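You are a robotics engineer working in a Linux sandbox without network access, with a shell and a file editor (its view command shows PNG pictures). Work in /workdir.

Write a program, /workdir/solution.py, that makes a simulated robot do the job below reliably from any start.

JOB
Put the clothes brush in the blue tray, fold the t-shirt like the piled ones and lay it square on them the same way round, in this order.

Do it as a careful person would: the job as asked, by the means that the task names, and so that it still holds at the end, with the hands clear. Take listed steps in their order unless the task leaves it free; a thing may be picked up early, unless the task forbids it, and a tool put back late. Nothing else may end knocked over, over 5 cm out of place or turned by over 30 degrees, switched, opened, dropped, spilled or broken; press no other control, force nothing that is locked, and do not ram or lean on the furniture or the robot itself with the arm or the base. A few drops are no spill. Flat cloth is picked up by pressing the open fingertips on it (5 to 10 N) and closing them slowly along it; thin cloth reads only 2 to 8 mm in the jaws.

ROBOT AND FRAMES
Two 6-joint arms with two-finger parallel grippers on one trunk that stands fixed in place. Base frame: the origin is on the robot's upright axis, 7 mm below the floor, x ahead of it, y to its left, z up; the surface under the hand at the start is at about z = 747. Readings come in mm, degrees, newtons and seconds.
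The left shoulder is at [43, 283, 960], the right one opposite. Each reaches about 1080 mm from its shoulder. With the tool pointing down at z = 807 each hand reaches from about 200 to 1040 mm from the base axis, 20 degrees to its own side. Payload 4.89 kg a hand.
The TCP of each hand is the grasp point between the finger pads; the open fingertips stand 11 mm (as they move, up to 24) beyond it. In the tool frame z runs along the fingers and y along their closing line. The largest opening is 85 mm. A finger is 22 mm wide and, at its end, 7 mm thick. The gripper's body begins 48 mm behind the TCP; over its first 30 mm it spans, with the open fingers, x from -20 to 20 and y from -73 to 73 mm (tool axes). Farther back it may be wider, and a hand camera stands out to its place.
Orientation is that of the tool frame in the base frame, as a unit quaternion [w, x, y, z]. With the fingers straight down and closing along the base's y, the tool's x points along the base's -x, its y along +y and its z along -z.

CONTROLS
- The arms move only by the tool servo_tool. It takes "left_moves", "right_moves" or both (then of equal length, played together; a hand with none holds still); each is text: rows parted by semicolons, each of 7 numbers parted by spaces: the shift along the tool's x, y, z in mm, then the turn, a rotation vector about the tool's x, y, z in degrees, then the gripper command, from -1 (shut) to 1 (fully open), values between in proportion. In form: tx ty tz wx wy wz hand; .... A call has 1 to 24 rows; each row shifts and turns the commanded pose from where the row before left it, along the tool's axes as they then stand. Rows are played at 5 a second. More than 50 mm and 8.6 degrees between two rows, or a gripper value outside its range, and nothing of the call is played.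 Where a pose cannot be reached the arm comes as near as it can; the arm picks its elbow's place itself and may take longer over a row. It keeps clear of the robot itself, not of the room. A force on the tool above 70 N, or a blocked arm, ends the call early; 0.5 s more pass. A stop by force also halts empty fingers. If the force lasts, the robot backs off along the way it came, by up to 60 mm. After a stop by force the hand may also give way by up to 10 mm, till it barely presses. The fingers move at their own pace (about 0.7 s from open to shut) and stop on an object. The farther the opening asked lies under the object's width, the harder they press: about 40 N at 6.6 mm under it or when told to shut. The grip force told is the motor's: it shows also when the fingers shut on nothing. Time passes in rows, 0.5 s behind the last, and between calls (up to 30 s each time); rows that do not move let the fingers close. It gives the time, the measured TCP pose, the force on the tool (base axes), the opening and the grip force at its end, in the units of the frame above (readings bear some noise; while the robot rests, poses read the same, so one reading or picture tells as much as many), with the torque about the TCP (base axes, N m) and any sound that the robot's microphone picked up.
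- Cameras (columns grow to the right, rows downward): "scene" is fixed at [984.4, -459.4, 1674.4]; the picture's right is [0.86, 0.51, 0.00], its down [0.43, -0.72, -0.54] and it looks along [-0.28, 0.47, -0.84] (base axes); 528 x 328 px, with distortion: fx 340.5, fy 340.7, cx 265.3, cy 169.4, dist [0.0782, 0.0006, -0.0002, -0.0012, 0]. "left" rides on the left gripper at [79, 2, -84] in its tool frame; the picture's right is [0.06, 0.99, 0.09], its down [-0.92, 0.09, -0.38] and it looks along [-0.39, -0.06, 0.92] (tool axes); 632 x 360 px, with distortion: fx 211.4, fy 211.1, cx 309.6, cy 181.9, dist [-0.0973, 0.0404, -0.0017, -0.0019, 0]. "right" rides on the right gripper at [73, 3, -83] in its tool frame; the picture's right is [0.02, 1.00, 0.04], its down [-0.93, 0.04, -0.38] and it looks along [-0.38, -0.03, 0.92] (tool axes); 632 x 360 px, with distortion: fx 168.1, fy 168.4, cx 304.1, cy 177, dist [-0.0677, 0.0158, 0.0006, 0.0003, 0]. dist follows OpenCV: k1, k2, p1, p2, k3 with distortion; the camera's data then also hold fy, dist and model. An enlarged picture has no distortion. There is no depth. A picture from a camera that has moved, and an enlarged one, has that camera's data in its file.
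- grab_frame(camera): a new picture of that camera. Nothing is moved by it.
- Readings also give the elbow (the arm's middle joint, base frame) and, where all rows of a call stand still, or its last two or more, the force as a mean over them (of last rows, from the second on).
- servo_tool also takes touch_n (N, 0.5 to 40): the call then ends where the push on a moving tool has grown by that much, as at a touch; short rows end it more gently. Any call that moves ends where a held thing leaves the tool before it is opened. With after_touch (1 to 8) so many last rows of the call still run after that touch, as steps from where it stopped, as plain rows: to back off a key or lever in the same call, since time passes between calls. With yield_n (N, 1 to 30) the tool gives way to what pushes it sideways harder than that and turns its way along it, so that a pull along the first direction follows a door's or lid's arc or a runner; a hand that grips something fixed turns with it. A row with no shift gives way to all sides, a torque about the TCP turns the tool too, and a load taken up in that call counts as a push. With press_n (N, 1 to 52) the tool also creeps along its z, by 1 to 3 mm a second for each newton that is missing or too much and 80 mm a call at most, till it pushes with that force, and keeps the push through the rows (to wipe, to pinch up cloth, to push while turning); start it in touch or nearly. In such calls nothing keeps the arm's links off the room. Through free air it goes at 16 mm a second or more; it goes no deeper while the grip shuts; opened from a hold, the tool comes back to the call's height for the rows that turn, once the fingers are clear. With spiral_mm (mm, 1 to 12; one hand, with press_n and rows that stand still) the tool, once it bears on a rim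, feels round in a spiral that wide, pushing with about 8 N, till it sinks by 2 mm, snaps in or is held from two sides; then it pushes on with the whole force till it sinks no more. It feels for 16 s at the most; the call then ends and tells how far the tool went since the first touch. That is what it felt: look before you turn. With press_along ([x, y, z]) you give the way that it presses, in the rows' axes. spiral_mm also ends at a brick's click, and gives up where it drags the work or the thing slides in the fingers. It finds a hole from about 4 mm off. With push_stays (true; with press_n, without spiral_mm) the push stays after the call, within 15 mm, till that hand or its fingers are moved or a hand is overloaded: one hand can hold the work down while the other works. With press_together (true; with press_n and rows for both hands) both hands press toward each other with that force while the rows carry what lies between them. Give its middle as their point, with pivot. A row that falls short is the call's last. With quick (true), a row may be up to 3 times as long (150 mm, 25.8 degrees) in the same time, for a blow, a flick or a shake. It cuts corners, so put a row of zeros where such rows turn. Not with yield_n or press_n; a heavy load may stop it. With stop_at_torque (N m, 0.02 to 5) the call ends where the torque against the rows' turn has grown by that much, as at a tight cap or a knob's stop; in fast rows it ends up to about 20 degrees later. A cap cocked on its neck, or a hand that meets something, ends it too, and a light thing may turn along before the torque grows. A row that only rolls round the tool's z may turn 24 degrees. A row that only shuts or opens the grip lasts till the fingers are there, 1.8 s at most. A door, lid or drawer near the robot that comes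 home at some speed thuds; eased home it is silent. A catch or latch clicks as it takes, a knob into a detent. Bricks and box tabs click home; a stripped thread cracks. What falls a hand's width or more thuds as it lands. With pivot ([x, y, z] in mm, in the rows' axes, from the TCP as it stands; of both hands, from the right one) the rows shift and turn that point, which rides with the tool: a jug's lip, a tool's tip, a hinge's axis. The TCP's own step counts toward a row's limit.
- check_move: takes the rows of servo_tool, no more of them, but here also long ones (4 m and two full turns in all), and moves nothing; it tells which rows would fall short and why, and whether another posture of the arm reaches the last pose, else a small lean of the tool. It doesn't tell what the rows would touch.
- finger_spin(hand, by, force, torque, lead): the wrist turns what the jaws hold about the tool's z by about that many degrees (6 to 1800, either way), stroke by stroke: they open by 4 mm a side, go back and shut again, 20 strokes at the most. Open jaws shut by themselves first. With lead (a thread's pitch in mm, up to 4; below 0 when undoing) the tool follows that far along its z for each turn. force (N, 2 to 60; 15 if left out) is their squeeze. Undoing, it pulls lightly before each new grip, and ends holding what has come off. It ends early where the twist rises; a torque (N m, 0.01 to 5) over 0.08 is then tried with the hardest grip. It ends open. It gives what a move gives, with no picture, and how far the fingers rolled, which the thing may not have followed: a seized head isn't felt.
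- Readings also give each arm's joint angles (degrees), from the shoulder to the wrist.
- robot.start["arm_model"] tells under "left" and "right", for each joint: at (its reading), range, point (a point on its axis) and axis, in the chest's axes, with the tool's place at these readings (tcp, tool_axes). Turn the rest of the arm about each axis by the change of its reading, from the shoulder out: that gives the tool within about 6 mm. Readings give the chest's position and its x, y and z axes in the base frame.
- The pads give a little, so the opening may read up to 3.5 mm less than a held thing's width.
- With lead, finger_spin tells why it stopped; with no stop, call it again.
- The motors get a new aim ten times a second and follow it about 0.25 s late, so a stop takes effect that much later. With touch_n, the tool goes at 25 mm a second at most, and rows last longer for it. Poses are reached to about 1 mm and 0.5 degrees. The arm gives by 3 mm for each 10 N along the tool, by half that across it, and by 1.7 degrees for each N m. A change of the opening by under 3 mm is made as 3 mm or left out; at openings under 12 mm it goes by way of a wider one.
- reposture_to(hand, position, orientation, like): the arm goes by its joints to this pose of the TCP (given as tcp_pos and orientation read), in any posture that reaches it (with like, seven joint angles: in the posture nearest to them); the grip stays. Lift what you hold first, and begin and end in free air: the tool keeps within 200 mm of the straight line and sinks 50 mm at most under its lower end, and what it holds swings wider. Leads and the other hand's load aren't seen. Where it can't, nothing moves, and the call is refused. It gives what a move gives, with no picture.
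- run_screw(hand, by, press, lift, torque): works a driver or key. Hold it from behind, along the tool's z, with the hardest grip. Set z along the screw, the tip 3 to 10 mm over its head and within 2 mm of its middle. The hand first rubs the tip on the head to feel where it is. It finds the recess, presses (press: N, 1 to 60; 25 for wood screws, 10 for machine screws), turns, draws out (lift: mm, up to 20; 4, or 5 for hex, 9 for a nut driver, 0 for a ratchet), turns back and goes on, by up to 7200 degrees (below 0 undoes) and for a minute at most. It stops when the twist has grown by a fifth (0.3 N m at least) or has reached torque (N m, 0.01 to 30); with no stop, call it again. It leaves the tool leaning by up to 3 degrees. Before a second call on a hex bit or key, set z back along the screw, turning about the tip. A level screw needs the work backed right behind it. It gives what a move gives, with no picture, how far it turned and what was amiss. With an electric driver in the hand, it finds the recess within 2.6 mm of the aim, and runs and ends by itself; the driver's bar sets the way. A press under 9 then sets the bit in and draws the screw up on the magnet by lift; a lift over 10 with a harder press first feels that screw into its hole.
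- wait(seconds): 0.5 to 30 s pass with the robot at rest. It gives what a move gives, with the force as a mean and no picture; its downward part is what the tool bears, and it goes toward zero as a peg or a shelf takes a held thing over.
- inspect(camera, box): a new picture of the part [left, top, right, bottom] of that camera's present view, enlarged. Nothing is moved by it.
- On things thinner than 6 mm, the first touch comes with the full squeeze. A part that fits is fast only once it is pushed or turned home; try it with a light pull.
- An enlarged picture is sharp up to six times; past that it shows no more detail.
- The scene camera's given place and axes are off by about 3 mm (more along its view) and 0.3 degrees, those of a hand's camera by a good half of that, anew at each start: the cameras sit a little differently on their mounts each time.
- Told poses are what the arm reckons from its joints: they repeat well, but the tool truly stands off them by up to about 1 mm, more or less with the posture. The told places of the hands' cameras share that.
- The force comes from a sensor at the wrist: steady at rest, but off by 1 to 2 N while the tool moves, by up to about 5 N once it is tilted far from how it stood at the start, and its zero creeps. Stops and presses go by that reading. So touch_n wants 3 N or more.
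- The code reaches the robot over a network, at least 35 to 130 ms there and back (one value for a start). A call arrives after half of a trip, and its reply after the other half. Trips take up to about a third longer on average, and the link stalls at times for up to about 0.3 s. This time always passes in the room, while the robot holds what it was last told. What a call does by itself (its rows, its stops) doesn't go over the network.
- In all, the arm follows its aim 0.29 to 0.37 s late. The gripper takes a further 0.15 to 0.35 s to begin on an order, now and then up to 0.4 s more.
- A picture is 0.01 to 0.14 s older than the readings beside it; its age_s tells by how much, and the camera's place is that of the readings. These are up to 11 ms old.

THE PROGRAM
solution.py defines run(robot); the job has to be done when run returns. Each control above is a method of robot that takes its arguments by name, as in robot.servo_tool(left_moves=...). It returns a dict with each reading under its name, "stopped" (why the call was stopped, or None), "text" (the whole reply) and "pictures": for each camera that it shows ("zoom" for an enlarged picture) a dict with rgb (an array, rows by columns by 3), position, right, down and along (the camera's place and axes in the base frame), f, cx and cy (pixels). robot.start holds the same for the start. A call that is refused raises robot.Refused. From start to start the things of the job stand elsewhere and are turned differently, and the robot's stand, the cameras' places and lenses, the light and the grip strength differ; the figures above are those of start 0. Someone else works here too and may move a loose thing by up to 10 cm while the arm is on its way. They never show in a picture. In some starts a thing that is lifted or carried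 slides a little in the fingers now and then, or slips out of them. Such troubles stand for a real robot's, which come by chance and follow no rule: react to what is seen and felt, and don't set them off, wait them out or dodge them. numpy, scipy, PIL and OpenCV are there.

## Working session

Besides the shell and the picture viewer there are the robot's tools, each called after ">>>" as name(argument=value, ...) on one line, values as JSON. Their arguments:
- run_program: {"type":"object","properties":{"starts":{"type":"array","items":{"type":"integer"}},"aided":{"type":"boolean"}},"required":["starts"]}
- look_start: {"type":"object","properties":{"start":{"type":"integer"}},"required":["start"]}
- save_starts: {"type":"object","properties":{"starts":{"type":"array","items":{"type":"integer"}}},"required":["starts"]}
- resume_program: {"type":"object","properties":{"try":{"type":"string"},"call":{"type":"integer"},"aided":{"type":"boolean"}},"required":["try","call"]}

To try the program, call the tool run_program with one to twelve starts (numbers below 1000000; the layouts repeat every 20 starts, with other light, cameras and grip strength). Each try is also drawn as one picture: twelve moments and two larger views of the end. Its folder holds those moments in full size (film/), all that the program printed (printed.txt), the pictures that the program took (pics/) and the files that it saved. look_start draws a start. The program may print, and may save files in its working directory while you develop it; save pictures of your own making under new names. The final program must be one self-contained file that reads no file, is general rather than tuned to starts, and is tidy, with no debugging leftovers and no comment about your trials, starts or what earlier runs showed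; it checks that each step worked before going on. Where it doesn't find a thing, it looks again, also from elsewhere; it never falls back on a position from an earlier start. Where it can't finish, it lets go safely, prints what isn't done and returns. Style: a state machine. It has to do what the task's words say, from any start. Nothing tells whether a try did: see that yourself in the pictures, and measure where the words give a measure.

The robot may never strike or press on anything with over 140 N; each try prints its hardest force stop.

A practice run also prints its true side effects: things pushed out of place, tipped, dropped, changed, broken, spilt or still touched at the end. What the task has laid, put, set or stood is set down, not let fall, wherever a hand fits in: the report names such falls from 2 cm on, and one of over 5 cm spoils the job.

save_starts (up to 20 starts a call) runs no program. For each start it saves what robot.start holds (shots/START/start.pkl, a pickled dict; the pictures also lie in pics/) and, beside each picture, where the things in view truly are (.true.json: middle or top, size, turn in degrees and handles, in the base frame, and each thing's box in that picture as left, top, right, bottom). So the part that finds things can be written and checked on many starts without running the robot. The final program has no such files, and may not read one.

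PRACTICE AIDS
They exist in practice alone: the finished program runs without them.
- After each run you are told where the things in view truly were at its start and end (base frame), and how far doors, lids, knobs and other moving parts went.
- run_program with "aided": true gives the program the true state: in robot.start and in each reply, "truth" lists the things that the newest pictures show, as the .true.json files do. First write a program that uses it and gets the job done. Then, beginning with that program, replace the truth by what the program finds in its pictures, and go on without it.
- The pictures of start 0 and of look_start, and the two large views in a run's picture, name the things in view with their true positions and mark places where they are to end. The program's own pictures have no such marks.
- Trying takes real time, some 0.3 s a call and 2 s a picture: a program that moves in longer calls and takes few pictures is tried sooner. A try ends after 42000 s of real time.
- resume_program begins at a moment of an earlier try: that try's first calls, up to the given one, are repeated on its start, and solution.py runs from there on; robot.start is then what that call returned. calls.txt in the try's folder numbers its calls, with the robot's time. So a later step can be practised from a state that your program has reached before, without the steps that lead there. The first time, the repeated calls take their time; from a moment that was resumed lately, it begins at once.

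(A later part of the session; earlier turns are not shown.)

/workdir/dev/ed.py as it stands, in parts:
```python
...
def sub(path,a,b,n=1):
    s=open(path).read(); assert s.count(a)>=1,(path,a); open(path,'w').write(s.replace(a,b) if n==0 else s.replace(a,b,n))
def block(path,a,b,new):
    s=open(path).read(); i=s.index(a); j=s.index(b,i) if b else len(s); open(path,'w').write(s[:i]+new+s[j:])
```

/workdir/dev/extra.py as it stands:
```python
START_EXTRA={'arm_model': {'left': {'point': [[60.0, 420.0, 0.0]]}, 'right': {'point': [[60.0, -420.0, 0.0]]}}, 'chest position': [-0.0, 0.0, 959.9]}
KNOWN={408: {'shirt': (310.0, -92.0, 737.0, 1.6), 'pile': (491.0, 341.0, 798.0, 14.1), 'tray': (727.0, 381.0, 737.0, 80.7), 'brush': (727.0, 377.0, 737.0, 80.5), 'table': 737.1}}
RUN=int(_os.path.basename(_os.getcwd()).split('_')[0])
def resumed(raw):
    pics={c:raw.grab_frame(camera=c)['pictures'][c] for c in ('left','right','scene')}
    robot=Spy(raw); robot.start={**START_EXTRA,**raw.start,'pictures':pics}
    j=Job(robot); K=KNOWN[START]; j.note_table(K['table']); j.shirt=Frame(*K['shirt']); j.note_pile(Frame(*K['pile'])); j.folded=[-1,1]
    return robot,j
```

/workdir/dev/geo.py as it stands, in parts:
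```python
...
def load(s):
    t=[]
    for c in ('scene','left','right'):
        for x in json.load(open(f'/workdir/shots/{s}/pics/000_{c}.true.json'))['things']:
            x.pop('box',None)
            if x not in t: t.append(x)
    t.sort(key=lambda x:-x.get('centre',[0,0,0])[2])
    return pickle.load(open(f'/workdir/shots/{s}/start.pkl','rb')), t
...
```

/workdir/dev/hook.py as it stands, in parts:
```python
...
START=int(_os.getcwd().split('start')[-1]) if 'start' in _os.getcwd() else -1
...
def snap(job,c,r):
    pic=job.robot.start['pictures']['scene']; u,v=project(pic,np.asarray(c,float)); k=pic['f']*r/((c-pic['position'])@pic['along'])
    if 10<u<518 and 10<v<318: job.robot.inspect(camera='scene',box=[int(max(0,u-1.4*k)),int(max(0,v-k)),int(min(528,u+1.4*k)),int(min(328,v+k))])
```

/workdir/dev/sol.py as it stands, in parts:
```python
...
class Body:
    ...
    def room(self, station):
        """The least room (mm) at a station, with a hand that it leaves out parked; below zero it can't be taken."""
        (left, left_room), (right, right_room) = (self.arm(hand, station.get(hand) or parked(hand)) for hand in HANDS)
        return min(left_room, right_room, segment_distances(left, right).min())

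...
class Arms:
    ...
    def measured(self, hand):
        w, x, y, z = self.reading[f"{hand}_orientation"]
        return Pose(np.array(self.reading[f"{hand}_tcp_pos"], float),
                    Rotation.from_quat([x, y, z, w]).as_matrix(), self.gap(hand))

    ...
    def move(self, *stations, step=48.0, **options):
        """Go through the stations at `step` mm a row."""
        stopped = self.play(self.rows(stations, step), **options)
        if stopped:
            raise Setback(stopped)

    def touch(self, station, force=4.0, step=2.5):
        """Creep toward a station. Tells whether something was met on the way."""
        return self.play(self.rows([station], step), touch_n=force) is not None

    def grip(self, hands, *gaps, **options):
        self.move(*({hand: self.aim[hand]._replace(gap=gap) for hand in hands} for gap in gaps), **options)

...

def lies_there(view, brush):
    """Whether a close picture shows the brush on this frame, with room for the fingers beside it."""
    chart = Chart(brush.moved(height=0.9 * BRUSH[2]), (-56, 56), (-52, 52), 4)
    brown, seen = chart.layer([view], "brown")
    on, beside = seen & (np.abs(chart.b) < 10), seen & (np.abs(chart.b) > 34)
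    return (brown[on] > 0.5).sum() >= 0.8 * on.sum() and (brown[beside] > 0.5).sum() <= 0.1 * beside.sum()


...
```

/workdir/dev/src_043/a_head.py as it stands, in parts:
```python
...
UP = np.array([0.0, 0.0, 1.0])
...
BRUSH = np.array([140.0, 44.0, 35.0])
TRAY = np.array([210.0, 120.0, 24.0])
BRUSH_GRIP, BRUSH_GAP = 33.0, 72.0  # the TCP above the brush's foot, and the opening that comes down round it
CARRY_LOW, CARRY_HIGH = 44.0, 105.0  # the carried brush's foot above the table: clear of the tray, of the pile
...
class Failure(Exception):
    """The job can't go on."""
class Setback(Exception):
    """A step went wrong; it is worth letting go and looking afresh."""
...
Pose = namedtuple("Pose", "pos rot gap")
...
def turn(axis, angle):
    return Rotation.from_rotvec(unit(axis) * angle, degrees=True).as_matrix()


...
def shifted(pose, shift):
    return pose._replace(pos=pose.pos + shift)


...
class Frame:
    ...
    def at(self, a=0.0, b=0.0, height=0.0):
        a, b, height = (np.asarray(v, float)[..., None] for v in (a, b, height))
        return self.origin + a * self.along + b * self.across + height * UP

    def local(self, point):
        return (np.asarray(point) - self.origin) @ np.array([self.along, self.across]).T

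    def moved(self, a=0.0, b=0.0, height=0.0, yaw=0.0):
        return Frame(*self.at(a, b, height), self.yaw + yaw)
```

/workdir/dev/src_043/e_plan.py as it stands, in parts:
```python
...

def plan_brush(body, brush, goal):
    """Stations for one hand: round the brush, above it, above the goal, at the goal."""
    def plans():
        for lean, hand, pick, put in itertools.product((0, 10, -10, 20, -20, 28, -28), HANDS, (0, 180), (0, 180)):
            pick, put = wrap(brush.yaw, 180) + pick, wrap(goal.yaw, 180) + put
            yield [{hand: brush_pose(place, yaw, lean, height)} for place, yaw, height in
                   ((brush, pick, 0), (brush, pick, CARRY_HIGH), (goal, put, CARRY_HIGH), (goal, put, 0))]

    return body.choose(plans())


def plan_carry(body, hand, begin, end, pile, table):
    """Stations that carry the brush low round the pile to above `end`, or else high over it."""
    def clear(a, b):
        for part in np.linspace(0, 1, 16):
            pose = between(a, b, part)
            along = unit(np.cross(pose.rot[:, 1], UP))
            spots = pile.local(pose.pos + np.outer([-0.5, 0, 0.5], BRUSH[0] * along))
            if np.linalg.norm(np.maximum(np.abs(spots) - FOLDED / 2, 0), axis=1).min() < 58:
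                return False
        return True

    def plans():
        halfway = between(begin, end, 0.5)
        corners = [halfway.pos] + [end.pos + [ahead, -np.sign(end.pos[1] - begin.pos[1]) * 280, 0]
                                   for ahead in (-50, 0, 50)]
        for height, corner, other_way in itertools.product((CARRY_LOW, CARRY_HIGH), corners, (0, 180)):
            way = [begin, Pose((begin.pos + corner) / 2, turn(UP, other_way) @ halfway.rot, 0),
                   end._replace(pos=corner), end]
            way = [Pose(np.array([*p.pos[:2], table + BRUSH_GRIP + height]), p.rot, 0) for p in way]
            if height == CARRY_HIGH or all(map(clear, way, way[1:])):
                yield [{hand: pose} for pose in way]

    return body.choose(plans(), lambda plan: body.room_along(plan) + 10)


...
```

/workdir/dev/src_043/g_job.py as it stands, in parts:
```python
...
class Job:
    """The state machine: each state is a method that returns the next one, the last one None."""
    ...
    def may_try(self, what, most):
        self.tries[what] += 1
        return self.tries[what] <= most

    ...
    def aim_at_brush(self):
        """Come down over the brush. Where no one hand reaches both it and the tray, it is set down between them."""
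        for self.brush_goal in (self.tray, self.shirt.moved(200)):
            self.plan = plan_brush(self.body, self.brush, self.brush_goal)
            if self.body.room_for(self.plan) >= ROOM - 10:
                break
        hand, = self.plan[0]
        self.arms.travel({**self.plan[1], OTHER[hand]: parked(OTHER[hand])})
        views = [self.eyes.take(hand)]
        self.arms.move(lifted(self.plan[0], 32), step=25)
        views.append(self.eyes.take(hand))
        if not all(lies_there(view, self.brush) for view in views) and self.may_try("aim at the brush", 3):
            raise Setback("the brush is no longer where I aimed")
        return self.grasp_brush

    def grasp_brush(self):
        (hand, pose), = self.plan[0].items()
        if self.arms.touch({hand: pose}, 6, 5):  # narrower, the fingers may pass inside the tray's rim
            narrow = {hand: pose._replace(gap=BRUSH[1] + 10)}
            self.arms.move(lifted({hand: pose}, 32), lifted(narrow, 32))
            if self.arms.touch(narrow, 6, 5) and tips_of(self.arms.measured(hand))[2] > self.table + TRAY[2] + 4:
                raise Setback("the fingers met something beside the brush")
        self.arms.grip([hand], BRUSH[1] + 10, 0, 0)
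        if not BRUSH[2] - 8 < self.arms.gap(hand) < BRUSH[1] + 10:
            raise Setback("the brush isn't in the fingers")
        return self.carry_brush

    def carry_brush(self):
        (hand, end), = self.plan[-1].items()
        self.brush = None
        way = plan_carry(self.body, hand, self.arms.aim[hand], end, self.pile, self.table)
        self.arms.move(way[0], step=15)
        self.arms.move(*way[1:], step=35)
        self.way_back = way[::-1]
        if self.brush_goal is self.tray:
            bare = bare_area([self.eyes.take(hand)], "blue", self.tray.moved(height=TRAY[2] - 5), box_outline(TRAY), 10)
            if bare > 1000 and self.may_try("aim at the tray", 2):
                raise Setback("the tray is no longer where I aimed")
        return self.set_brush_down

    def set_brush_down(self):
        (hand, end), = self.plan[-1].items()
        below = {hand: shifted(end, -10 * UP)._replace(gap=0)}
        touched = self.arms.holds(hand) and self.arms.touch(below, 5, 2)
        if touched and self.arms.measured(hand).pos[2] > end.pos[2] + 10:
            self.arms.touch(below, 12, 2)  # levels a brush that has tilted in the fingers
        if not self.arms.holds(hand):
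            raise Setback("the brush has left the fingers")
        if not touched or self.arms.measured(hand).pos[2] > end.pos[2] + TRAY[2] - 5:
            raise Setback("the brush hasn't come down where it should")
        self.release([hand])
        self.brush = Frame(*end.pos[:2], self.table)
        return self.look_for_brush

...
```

View /workdir/dev/look.png

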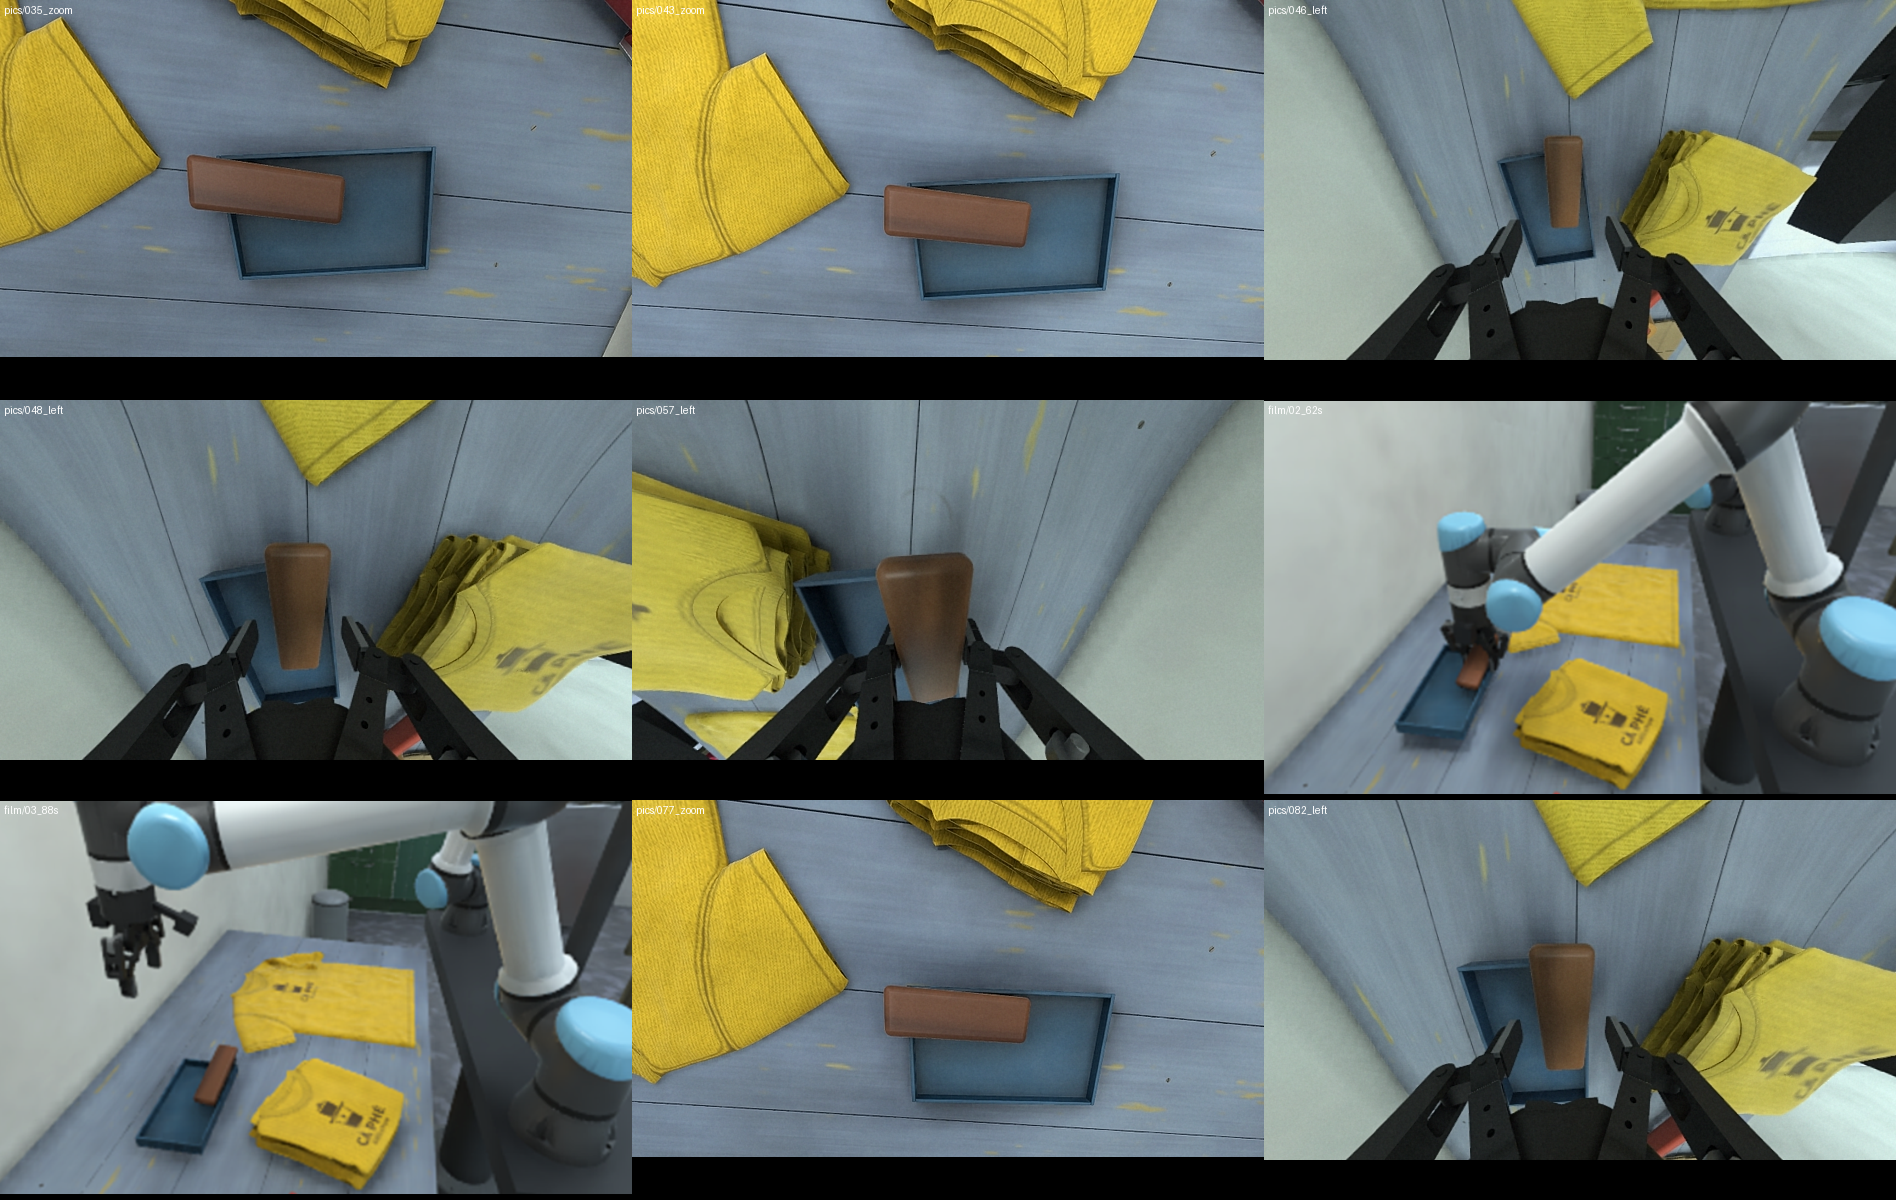

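View /workdir/dev/sheet045.png

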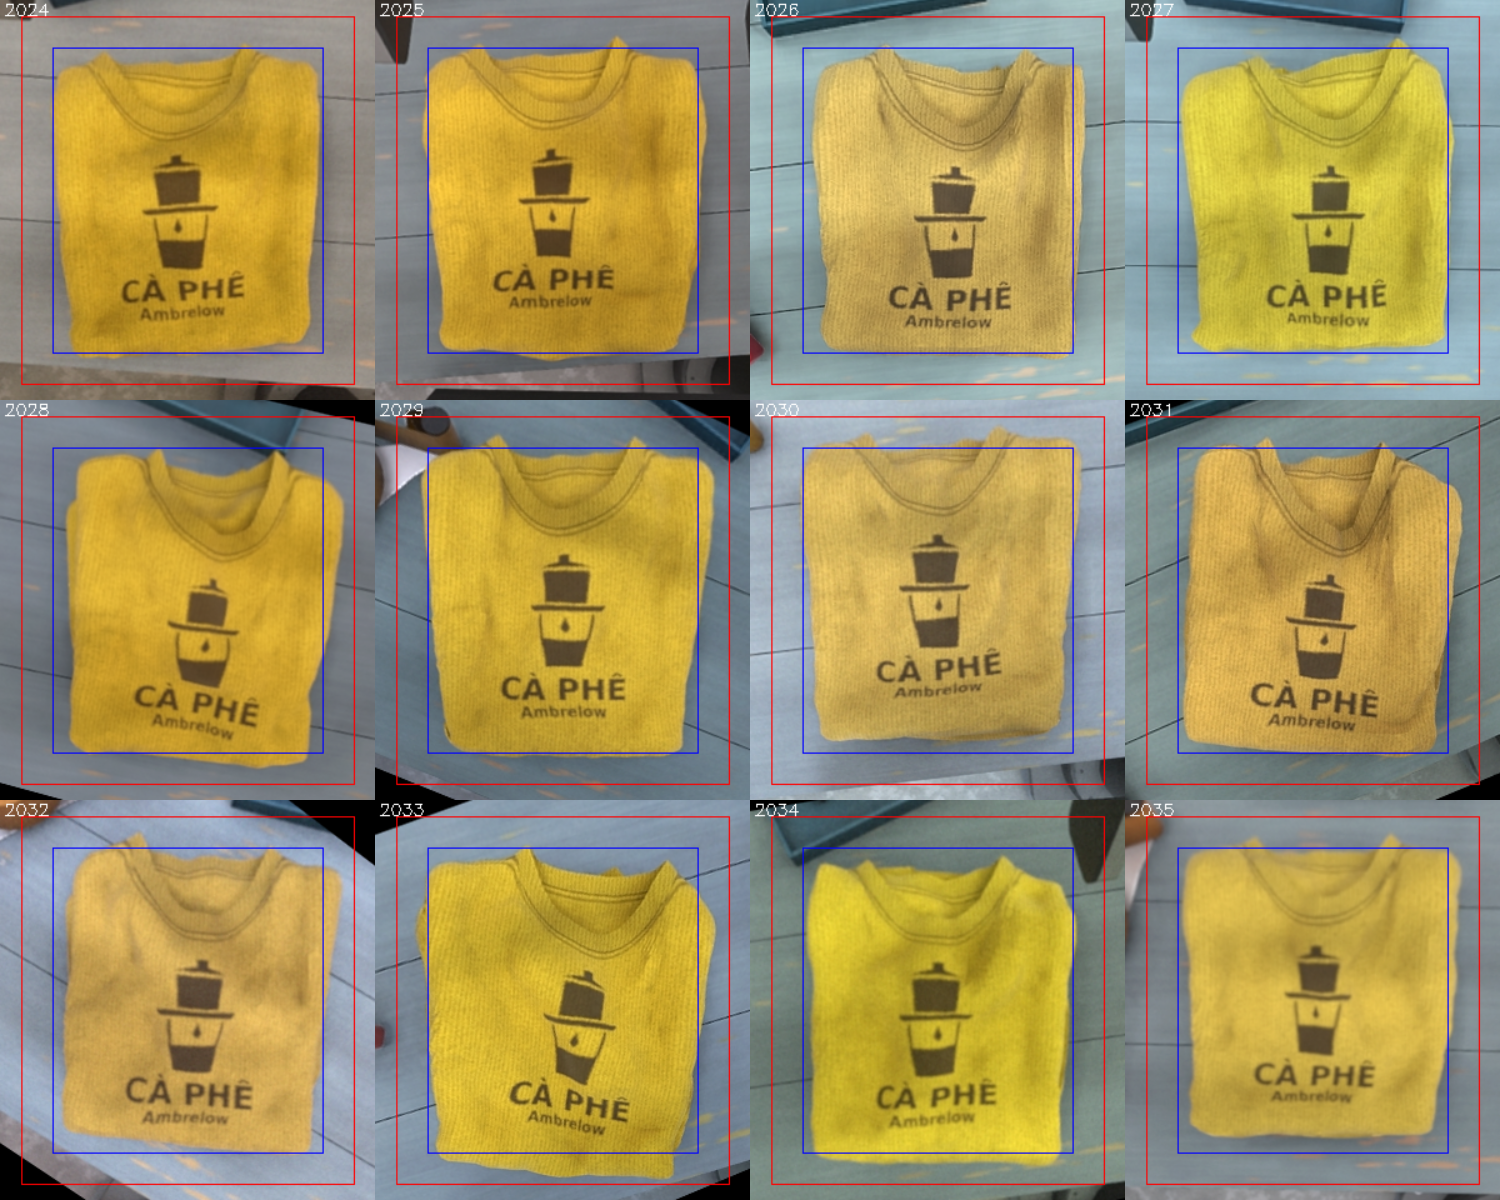

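```bash
cd /workdir && ls dev/*.py | tr '\n' ' ' && echo && cat build.sh && cat dev/hook.py | head -60 && cat dev/ed.py && grep -ln "resume\|arm_model" dev/*.py | tr '\n' ' '
```

```text
dev/ba.py dev/c1.py dev/c2.py dev/c3.py dev/ck.py dev/e1.py dev/e10.py dev/e11.py dev/e2.py dev/e3.py dev/e4.py dev/e5.py dev/e6.py dev/e7.py dev/e8.py dev/e9.py dev/ed.py dev/ev.py dev/ex.py dev/extra.py dev/fin.py dev/final_039.py dev/final_044.py dev/fl.py dev/full.py dev/geo.py dev/hd.py dev/hook.py dev/lint.py dev/mkres.py dev/mont.py dev/o1.py dev/o2.py dev/pk.py dev/rel.py dev/rl.py dev/seq.py dev/sheet.py dev/sol.py dev/sp.py dev/sq.py dev/st.py dev/sv.py dev/sw.py dev/t1.py dev/t10.py dev/t11.py dev/t12.py dev/t13.py dev/t14.py dev/t15.py dev/t16.py dev/t17.py dev/t18.py dev/t19.py dev/t2.py dev/t20.py dev/t3.py dev/t4.py dev/t5.py dev/t6.py dev/t7.py dev/t8.py dev/t9.py dev/tp.py dev/tq.py dev/trk.py dev/v1.py dev/var.py dev/vw.py dev/wd.py dev/xlib.py dev/yw.py 
#!/bin/bash
cd /workdir; cat src/[a-z]_*.py > dev/sol.py; cat dev/sol.py "$@" > solution.py; python3 -m py_compile solution.py && date
python3 dev/lint.py


import time as _time, os as _os
START=int(_os.getcwd().split('start')[-1]) if 'start' in _os.getcwd() else -1
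class Spy:
    def __init__(s,r): s._r=r; s._t=_time.time(); s._n=0; s.start=r.start; s.Refused=r.Refused; s.f=open('log.txt','w')
    def say(s,*a): print(*a,file=s.f,flush=True)
    def __getattr__(s,name):
        def call(**kw):
            rep=getattr(s._r,name)(**kw); s._n+=1
            opt={k:v for k,v in kw.items() if 'moves' not in k}
            line=f"#{s._n} {name[:5]} {opt or ''} real={_time.time()-s._t:.0f}"
            if 'left_tcp_pos' in rep and name in('servo_tool','wait'):
                line+=f" t={rep['time']}"+''.join(f" | {h[0]} {rep[h+'_tcp_pos']} F{rep[h+'_contact_force']} g{rep[h+'_finger_gap']}/{rep[h+'_gripper_force']}" for h in HANDS if h+'_moves' in kw or name=='wait').replace(', ',',')
            if name=='check_move':
                if 'short' not in rep['text']: return rep
                line+=' '+rep['text'][:200]
            else: line+=''.join(' '+l for l in rep['text'].splitlines() if 'out of reach' in l or 'sound' in l or 'hear' in l)
            s.say(line,(rep.get('stopped') or '')[:90])
            if name in('inspect','grab_frame'):
                for t in rep.get('truth') or []:
                    if t['name']=='yellow t-shirt': s.say('     T',str({k:v for k,v in t.items() if k not in('name','box','centre')}).replace('.0,',',').replace('.0]',']').replace(', ',',').replace("'",''))
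                P=[t for t in rep.get('truth') or [] if t['name']=='folded yellow t-shirt' and 'centre' in t]
                if P: t=max(P,key=lambda t:t['centre'][2]); s.say('     P',*t['centre'][:2],t['foot_top_z'][1],t['yaw'])
            return rep
        return call
def _fr(f): return 'None' if f is None else '(%.0f %.0f %.0f %.1f)'%(*f.origin,f.yaw)
Frame.__repr__=_fr
def snap(job,c,r):
    pic=job.robot.start['pictures']['scene']; u,v=project(pic,np.asarray(c,float)); k=pic['f']*r/((c-pic['position'])@pic['along'])
    if 10<u<518 and 10<v<318: job.robot.inspect(camera='scene',box=[int(max(0,u-1.4*k)),int(max(0,v-k)),int(min(528,u+1.4*k)),int(min(328,v+k))])
import os; os.chdir('/workdir')
def sub(path,a,b,n=1):
    s=open(path).read(); assert s.count(a)>=1,(path,a); open(path,'w').write(s.replace(a,b) if n==0 else s.replace(a,b,n))
def block(path,a,b,new):
    s=open(path).read(); i=s.index(a); j=s.index(b,i) if b else len(s); open(path,'w').write(s[:i]+new+s[j:])
dev/e10.py dev/extra.py dev/final_039.py dev/final_044.py dev/mkres.py dev/sol.py dev/t2.py dev/var.py 
```

```bash
cd /workdir && python3 - <<'E'
import json,glob
f=sorted(glob.glob('shots/*/pics/*scene*.true.json'))[0]
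t=json.load(open(f))
for x in (t if isinstance(t,list) else t.get('things',t)):
    if 'brush' in str(x) or 'tray' in str(x): print(x)
E
```

```text
{'name': 'clothes brush', 'centre': [637.0, -349.0, 764.0], 'size': [140.0, 44.0, 35.0], 'yaw': -18.0, 'tilt': 0, 'foot_top_z': [747.0, 782.0], 'box': [151, 245, 194, 296]}
{'name': 'blue tray', 'top': [901.0, 373.0, 751.0], 'size': [198.0, 108.0], 'yaw': -109.0}
{'name': 'blue tray', 'centre': [901.0, 373.0, 759.0], 'size': [210.0, 120.0, 24.0], 'yaw': -109.0, 'tilt': 0, 'foot_top_z': [747.0, 771.0], 'box': [333, 101, 403, 157]}
```

```bash
cd /workdir && cat dev/full.py dev/var.py dev/mkres.py | cut -c1-220; grep -n "BRUSH_GRIP\|CARRY_\|brush_goal" src/*.py | cut -c1-150
```

```text
_run=run; PEEK=True
def _wrap(name):
    f=getattr(Job,name)
    def g(self):
        self.robot.say('==',name)
        print('==',name,file=open('notes.txt','a'))
        if name=='check_pile': self.robot.say('@@ top')
        if name=='pat_sides' and PEEK and not self.tries['pat']: self.robot.say('@@ top'); self.eyes.look_with_one(self.pile.origin,180,380)
        if name=='examine_packet': self.robot.say('@@ packet',*self.packet.origin,self.packet.yaw)
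        if name=='lay_packet': self.robot.say('@@ over'); snap(self,self.pile.at(100,0,140),200)
        try: return f(self)
        finally:
            self.robot.say('   =>',name,'shirt',self.shirt,'pile',self.pile,'tray',self.tray,'brush',self.brush,'table %.1f'%self.table)
            if name=='finish':
                self.robot.say('@@ after'); snap(self,self.pile.origin,170); print('real',round(_time.time()-self.robot._t))
    g.__name__=name; setattr(Job,name,g)
for _n in 'survey feel_table look_for_brush aim_at_brush grasp_brush carry_brush set_brush_down examine_shirt draw_back stroke_flap fold_side fold_across examine_packet examine_pile lift_packet lay_packet pat_sides check
def run(robot): _run(Spy(robot))
def _log(name,fmt):
    f=globals()[name]
    def g(*a,**k):
        r=f(*a,**k); print('   ~',name,fmt(r),file=open('notes.txt','a')); return r
    globals()[name]=g
_log('bare_area',int); _log('sticking_out',int); _log('find_print',repr); _log('covered_places',lambda p:(p.min(0),p.max(0)))
_log('find_flaps',lambda F:[(round(f.depth),int(f.area)) for f in F]); _log('fit_outline',lambda r:(r[0],round(r[1],2)))
_log('find_packet',repr); _log('lies_there',int)
_lay=Job.lay_down
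def _l(self,goal):
    if goal is not self.pile: self.robot.say('@@ hang'); snap(self,goal.at(100,0,140),200)
    _lay(self,goal)
Job.lay_down=_l
PEEK=False
_pf=Job.press_flat
def _p(self,fold):
    if self.resume==self.check_pile: self.robot.say('@@ laid'); snap(self,fold.at(60,0,20),170)
    _pf(self,fold)
Job.press_flat=_p
# mkres.py RUN STATE : prints the call to resume at (end of STATE, last occurrence) and writes dev/extra.py with the frames for all given runs
import sys,re,pickle
s=pickle.load(open('/workdir/shots/14/start.pkl','rb'))
out={}
for run in sys.argv[2:]:
    n=0
    for l in open(f'/workdir/runs/{run}/log.txt'):
        m=re.match(r'#(\d+) ',l)
        if m: n=int(m[1])
        if l.startswith('   => '+sys.argv[1]):
            d={k:tuple(map(float,v.split())) for k,v in re.findall(r'(\w+) \(([^)]*)\)',l)}; d['table']=float(l.split()[-1]); call=n
    out[int(run.split('start')[1])]=d; print(run,'call',call)
open('/workdir/dev/extra.py','w').write('START_EXTRA='+repr({'arm_model':{h:{'point':[list(map(float,s['arm_model'][h]['point'][0]))]} for h in('left','right')},'chest position':list(map(float,s['chest position']))})+'\n
RUN=int(_os.path.basename(_os.getcwd()).split('_')[0])
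def resumed(raw):
    pics={c:raw.grab_frame(camera=c)['pictures'][c] for c in ('left','right','scene')}
    robot=Spy(raw); robot.start={**START_EXTRA,**raw.start,'pictures':pics}
    j=Job(robot); K=KNOWN[START]; j.note_table(K['table']); j.shirt=Frame(*K['shirt']); j.note_pile(Frame(*K['pile'])); j.folded=[-1,1]
    return robot,j
''')
src/a_head.py:38:BRUSH_GRIP, BRUSH_GAP = 33.0, 72.0  # the TCP above the brush's foot, and the opening that comes down round it
src/a_head.py:39:CARRY_LOW, CARRY_HIGH = 44.0, 105.0  # the carried brush's foot above the table: clear of the tray, of the pile
src/e_plan.py:12:    return Pose(place.at(height=BRUSH_GRIP + height), rot, BRUSH_GAP)
src/e_plan.py:21:                   ((brush, pick, 0), (brush, pick, CARRY_HIGH), (goal, put, CARRY_HIGH), (goal, put, 0))]
src/e_plan.py:41:        for height, corner, other_way in itertools.product((CARRY_LOW, CARRY_HIGH), corners, (0, 180)):
src/e_plan.py:44:            way = [Pose(np.array([*p.pos[:2], table + BRUSH_GRIP + height]), p.rot, 0) for p in way]
src/e_plan.py:45:            if height == CARRY_HIGH or all(map(clear, way, way[1:])):
src/g_job.py:18:        self.plan = self.brush_goal = self.first_hem = None
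src/g_job.py:203:        for self.brush_goal in (self.tray, self.shirt.moved(200)):
src/g_job.py:204:            self.plan = plan_brush(self.body, self.brush, self.brush_goal)
src/g_job.py:235:        if self.brush_goal is self.tray:
```

```bash
cd /workdir/dev && python3 - <<'E'
from ed import *
sub('src/a_head.py',"CARRY_LOW, CARRY_HIGH = 44.0","OVER_RIM = 16.0  # gripped so much higher, the fingertips close above the tray's rim\nCARRY_LOW, CARRY_HIGH = 44.0")
sub('src/e_plan.py','''def plan_brush(body, brush, goal):''','''def rim_in_grip(brush, tray):
    """Whether fingers that close round the brush would take the tray's wall with it, or land on it."""
    swept = brush.at(*np.meshgrid([-18, 0, 18], np.linspace(-1, 1, 21) * (BRUSH_GAP / 2 + 18)))
    inside = (np.abs(tray.local(swept)) < TRAY[:2] / 2 - 3).all(-1)
    return inside.any() and not inside.all()


def plan_brush(body, brush, goal):''')
sub('src/e_plan.py','def plan_carry(body, hand, begin, end, pile, table):','def plan_carry(body, hand, begin, end, pile):')
sub('src/e_plan.py','table + BRUSH_GRIP + height]','begin.pos[2] + height]')
sub('src/g_job.py','end, self.pile, self.table)','end, self.pile)')
sub('src/g_job.py','''        for self.brush_goal in (self.tray, self.shirt.moved(200)):
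            self.plan = plan_brush(self.body, self.brush, self.brush_goal)
''','''        higher = OVER_RIM if rim_in_grip(self.brush, self.tray) else 0.0
        brush = self.brush.moved(height=higher)
        for self.brush_goal in (self.tray, self.shirt.moved(200)):
            self.plan = plan_brush(self.body, brush, self.brush_goal.moved(height=higher))
''')
sub('src/g_job.py','lies_there(view, self.brush)','lies_there(view, brush)')
block('src/g_job.py','''        if self.arms.touch({hand: pose}, 6, 5):''','''        self.arms.grip([hand], BRUSH[1] + 10, 0, 0)''','''        if not self.may_try("grasp the brush", 5):
            raise Failure("the brush won't go in the tray")
        if self.arms.touch({hand: pose}, 6, 5) and self.arms.measured(hand).pos[2] > pose.pos[2] + 10:
            raise Setback("the fingers met something beside the brush")
''')
sub('src/g_job.py','''        below = {hand: shifted(end, -10 * UP)._replace(gap=0)}
''','''        level = self.table + BRUSH_GRIP
        below = {hand: Pose(np.array([*end.pos[:2], level - 10]), end.rot, 0)}
''')
sub('src/g_job.py','''if touched and self.arms.measured(hand).pos[2] > end.pos[2] + 10:''','''if touched and self.arms.measured(hand).pos[2] > level + 10:''')
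open('dev/drop.py','w').write('''
DROPS=[(-70,35,10),(0,57,0),(0,86,0),(0,0,90),(-105,0,0),(-131,0,90),(-90,50,45),(0,42,0),(0,70,0),(-140,20,20),(20,40,30),(-60,-30,0)]
_sd=Job.set_brush_down
def _drop(self):
    if self.brush_goal is not self.tray or not self.may_try('drop',1): return _sd(self)
    a,b,yaw=DROPS[START%100%len(DROPS)]
    (hand,end),=self.plan[-1].items(); now=self.arms.aim[hand]
    t=self.tray if self.tray.along[1]>0 else self.tray.moved(yaw=180)
    p=t.at(a,-b); p[2]=now.pos[2]
    pose=max((Pose(p,turn(UP,y)@now.rot,0) for y in ((-yaw,yaw) if yaw==90 else (-yaw,))),key=lambda q:self.body.room({hand:q}))
    self.arms.move({hand:pose},step=25); self.arms.move({hand:pose._replace(gap=80)}); self.arms.move({hand:shifted(pose,60*UP)._replace(gap=80)})
    snap(self,self.tray.origin,150); self.way_back=[]
    raise Setback('test drop %s'%((a,b,yaw),))
_drop.__name__='set_brush_down'; Job.set_brush_down=_drop
def _end(self): snap(self,self.tray.origin,150); print('grasps',self.tries['grasp the brush'])
Job.examine_shirt=_end
''')
E
cd /workdir && ./build.sh dev/hook.py dev/full.py dev/drop.py
```

```text
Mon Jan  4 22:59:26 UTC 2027
```

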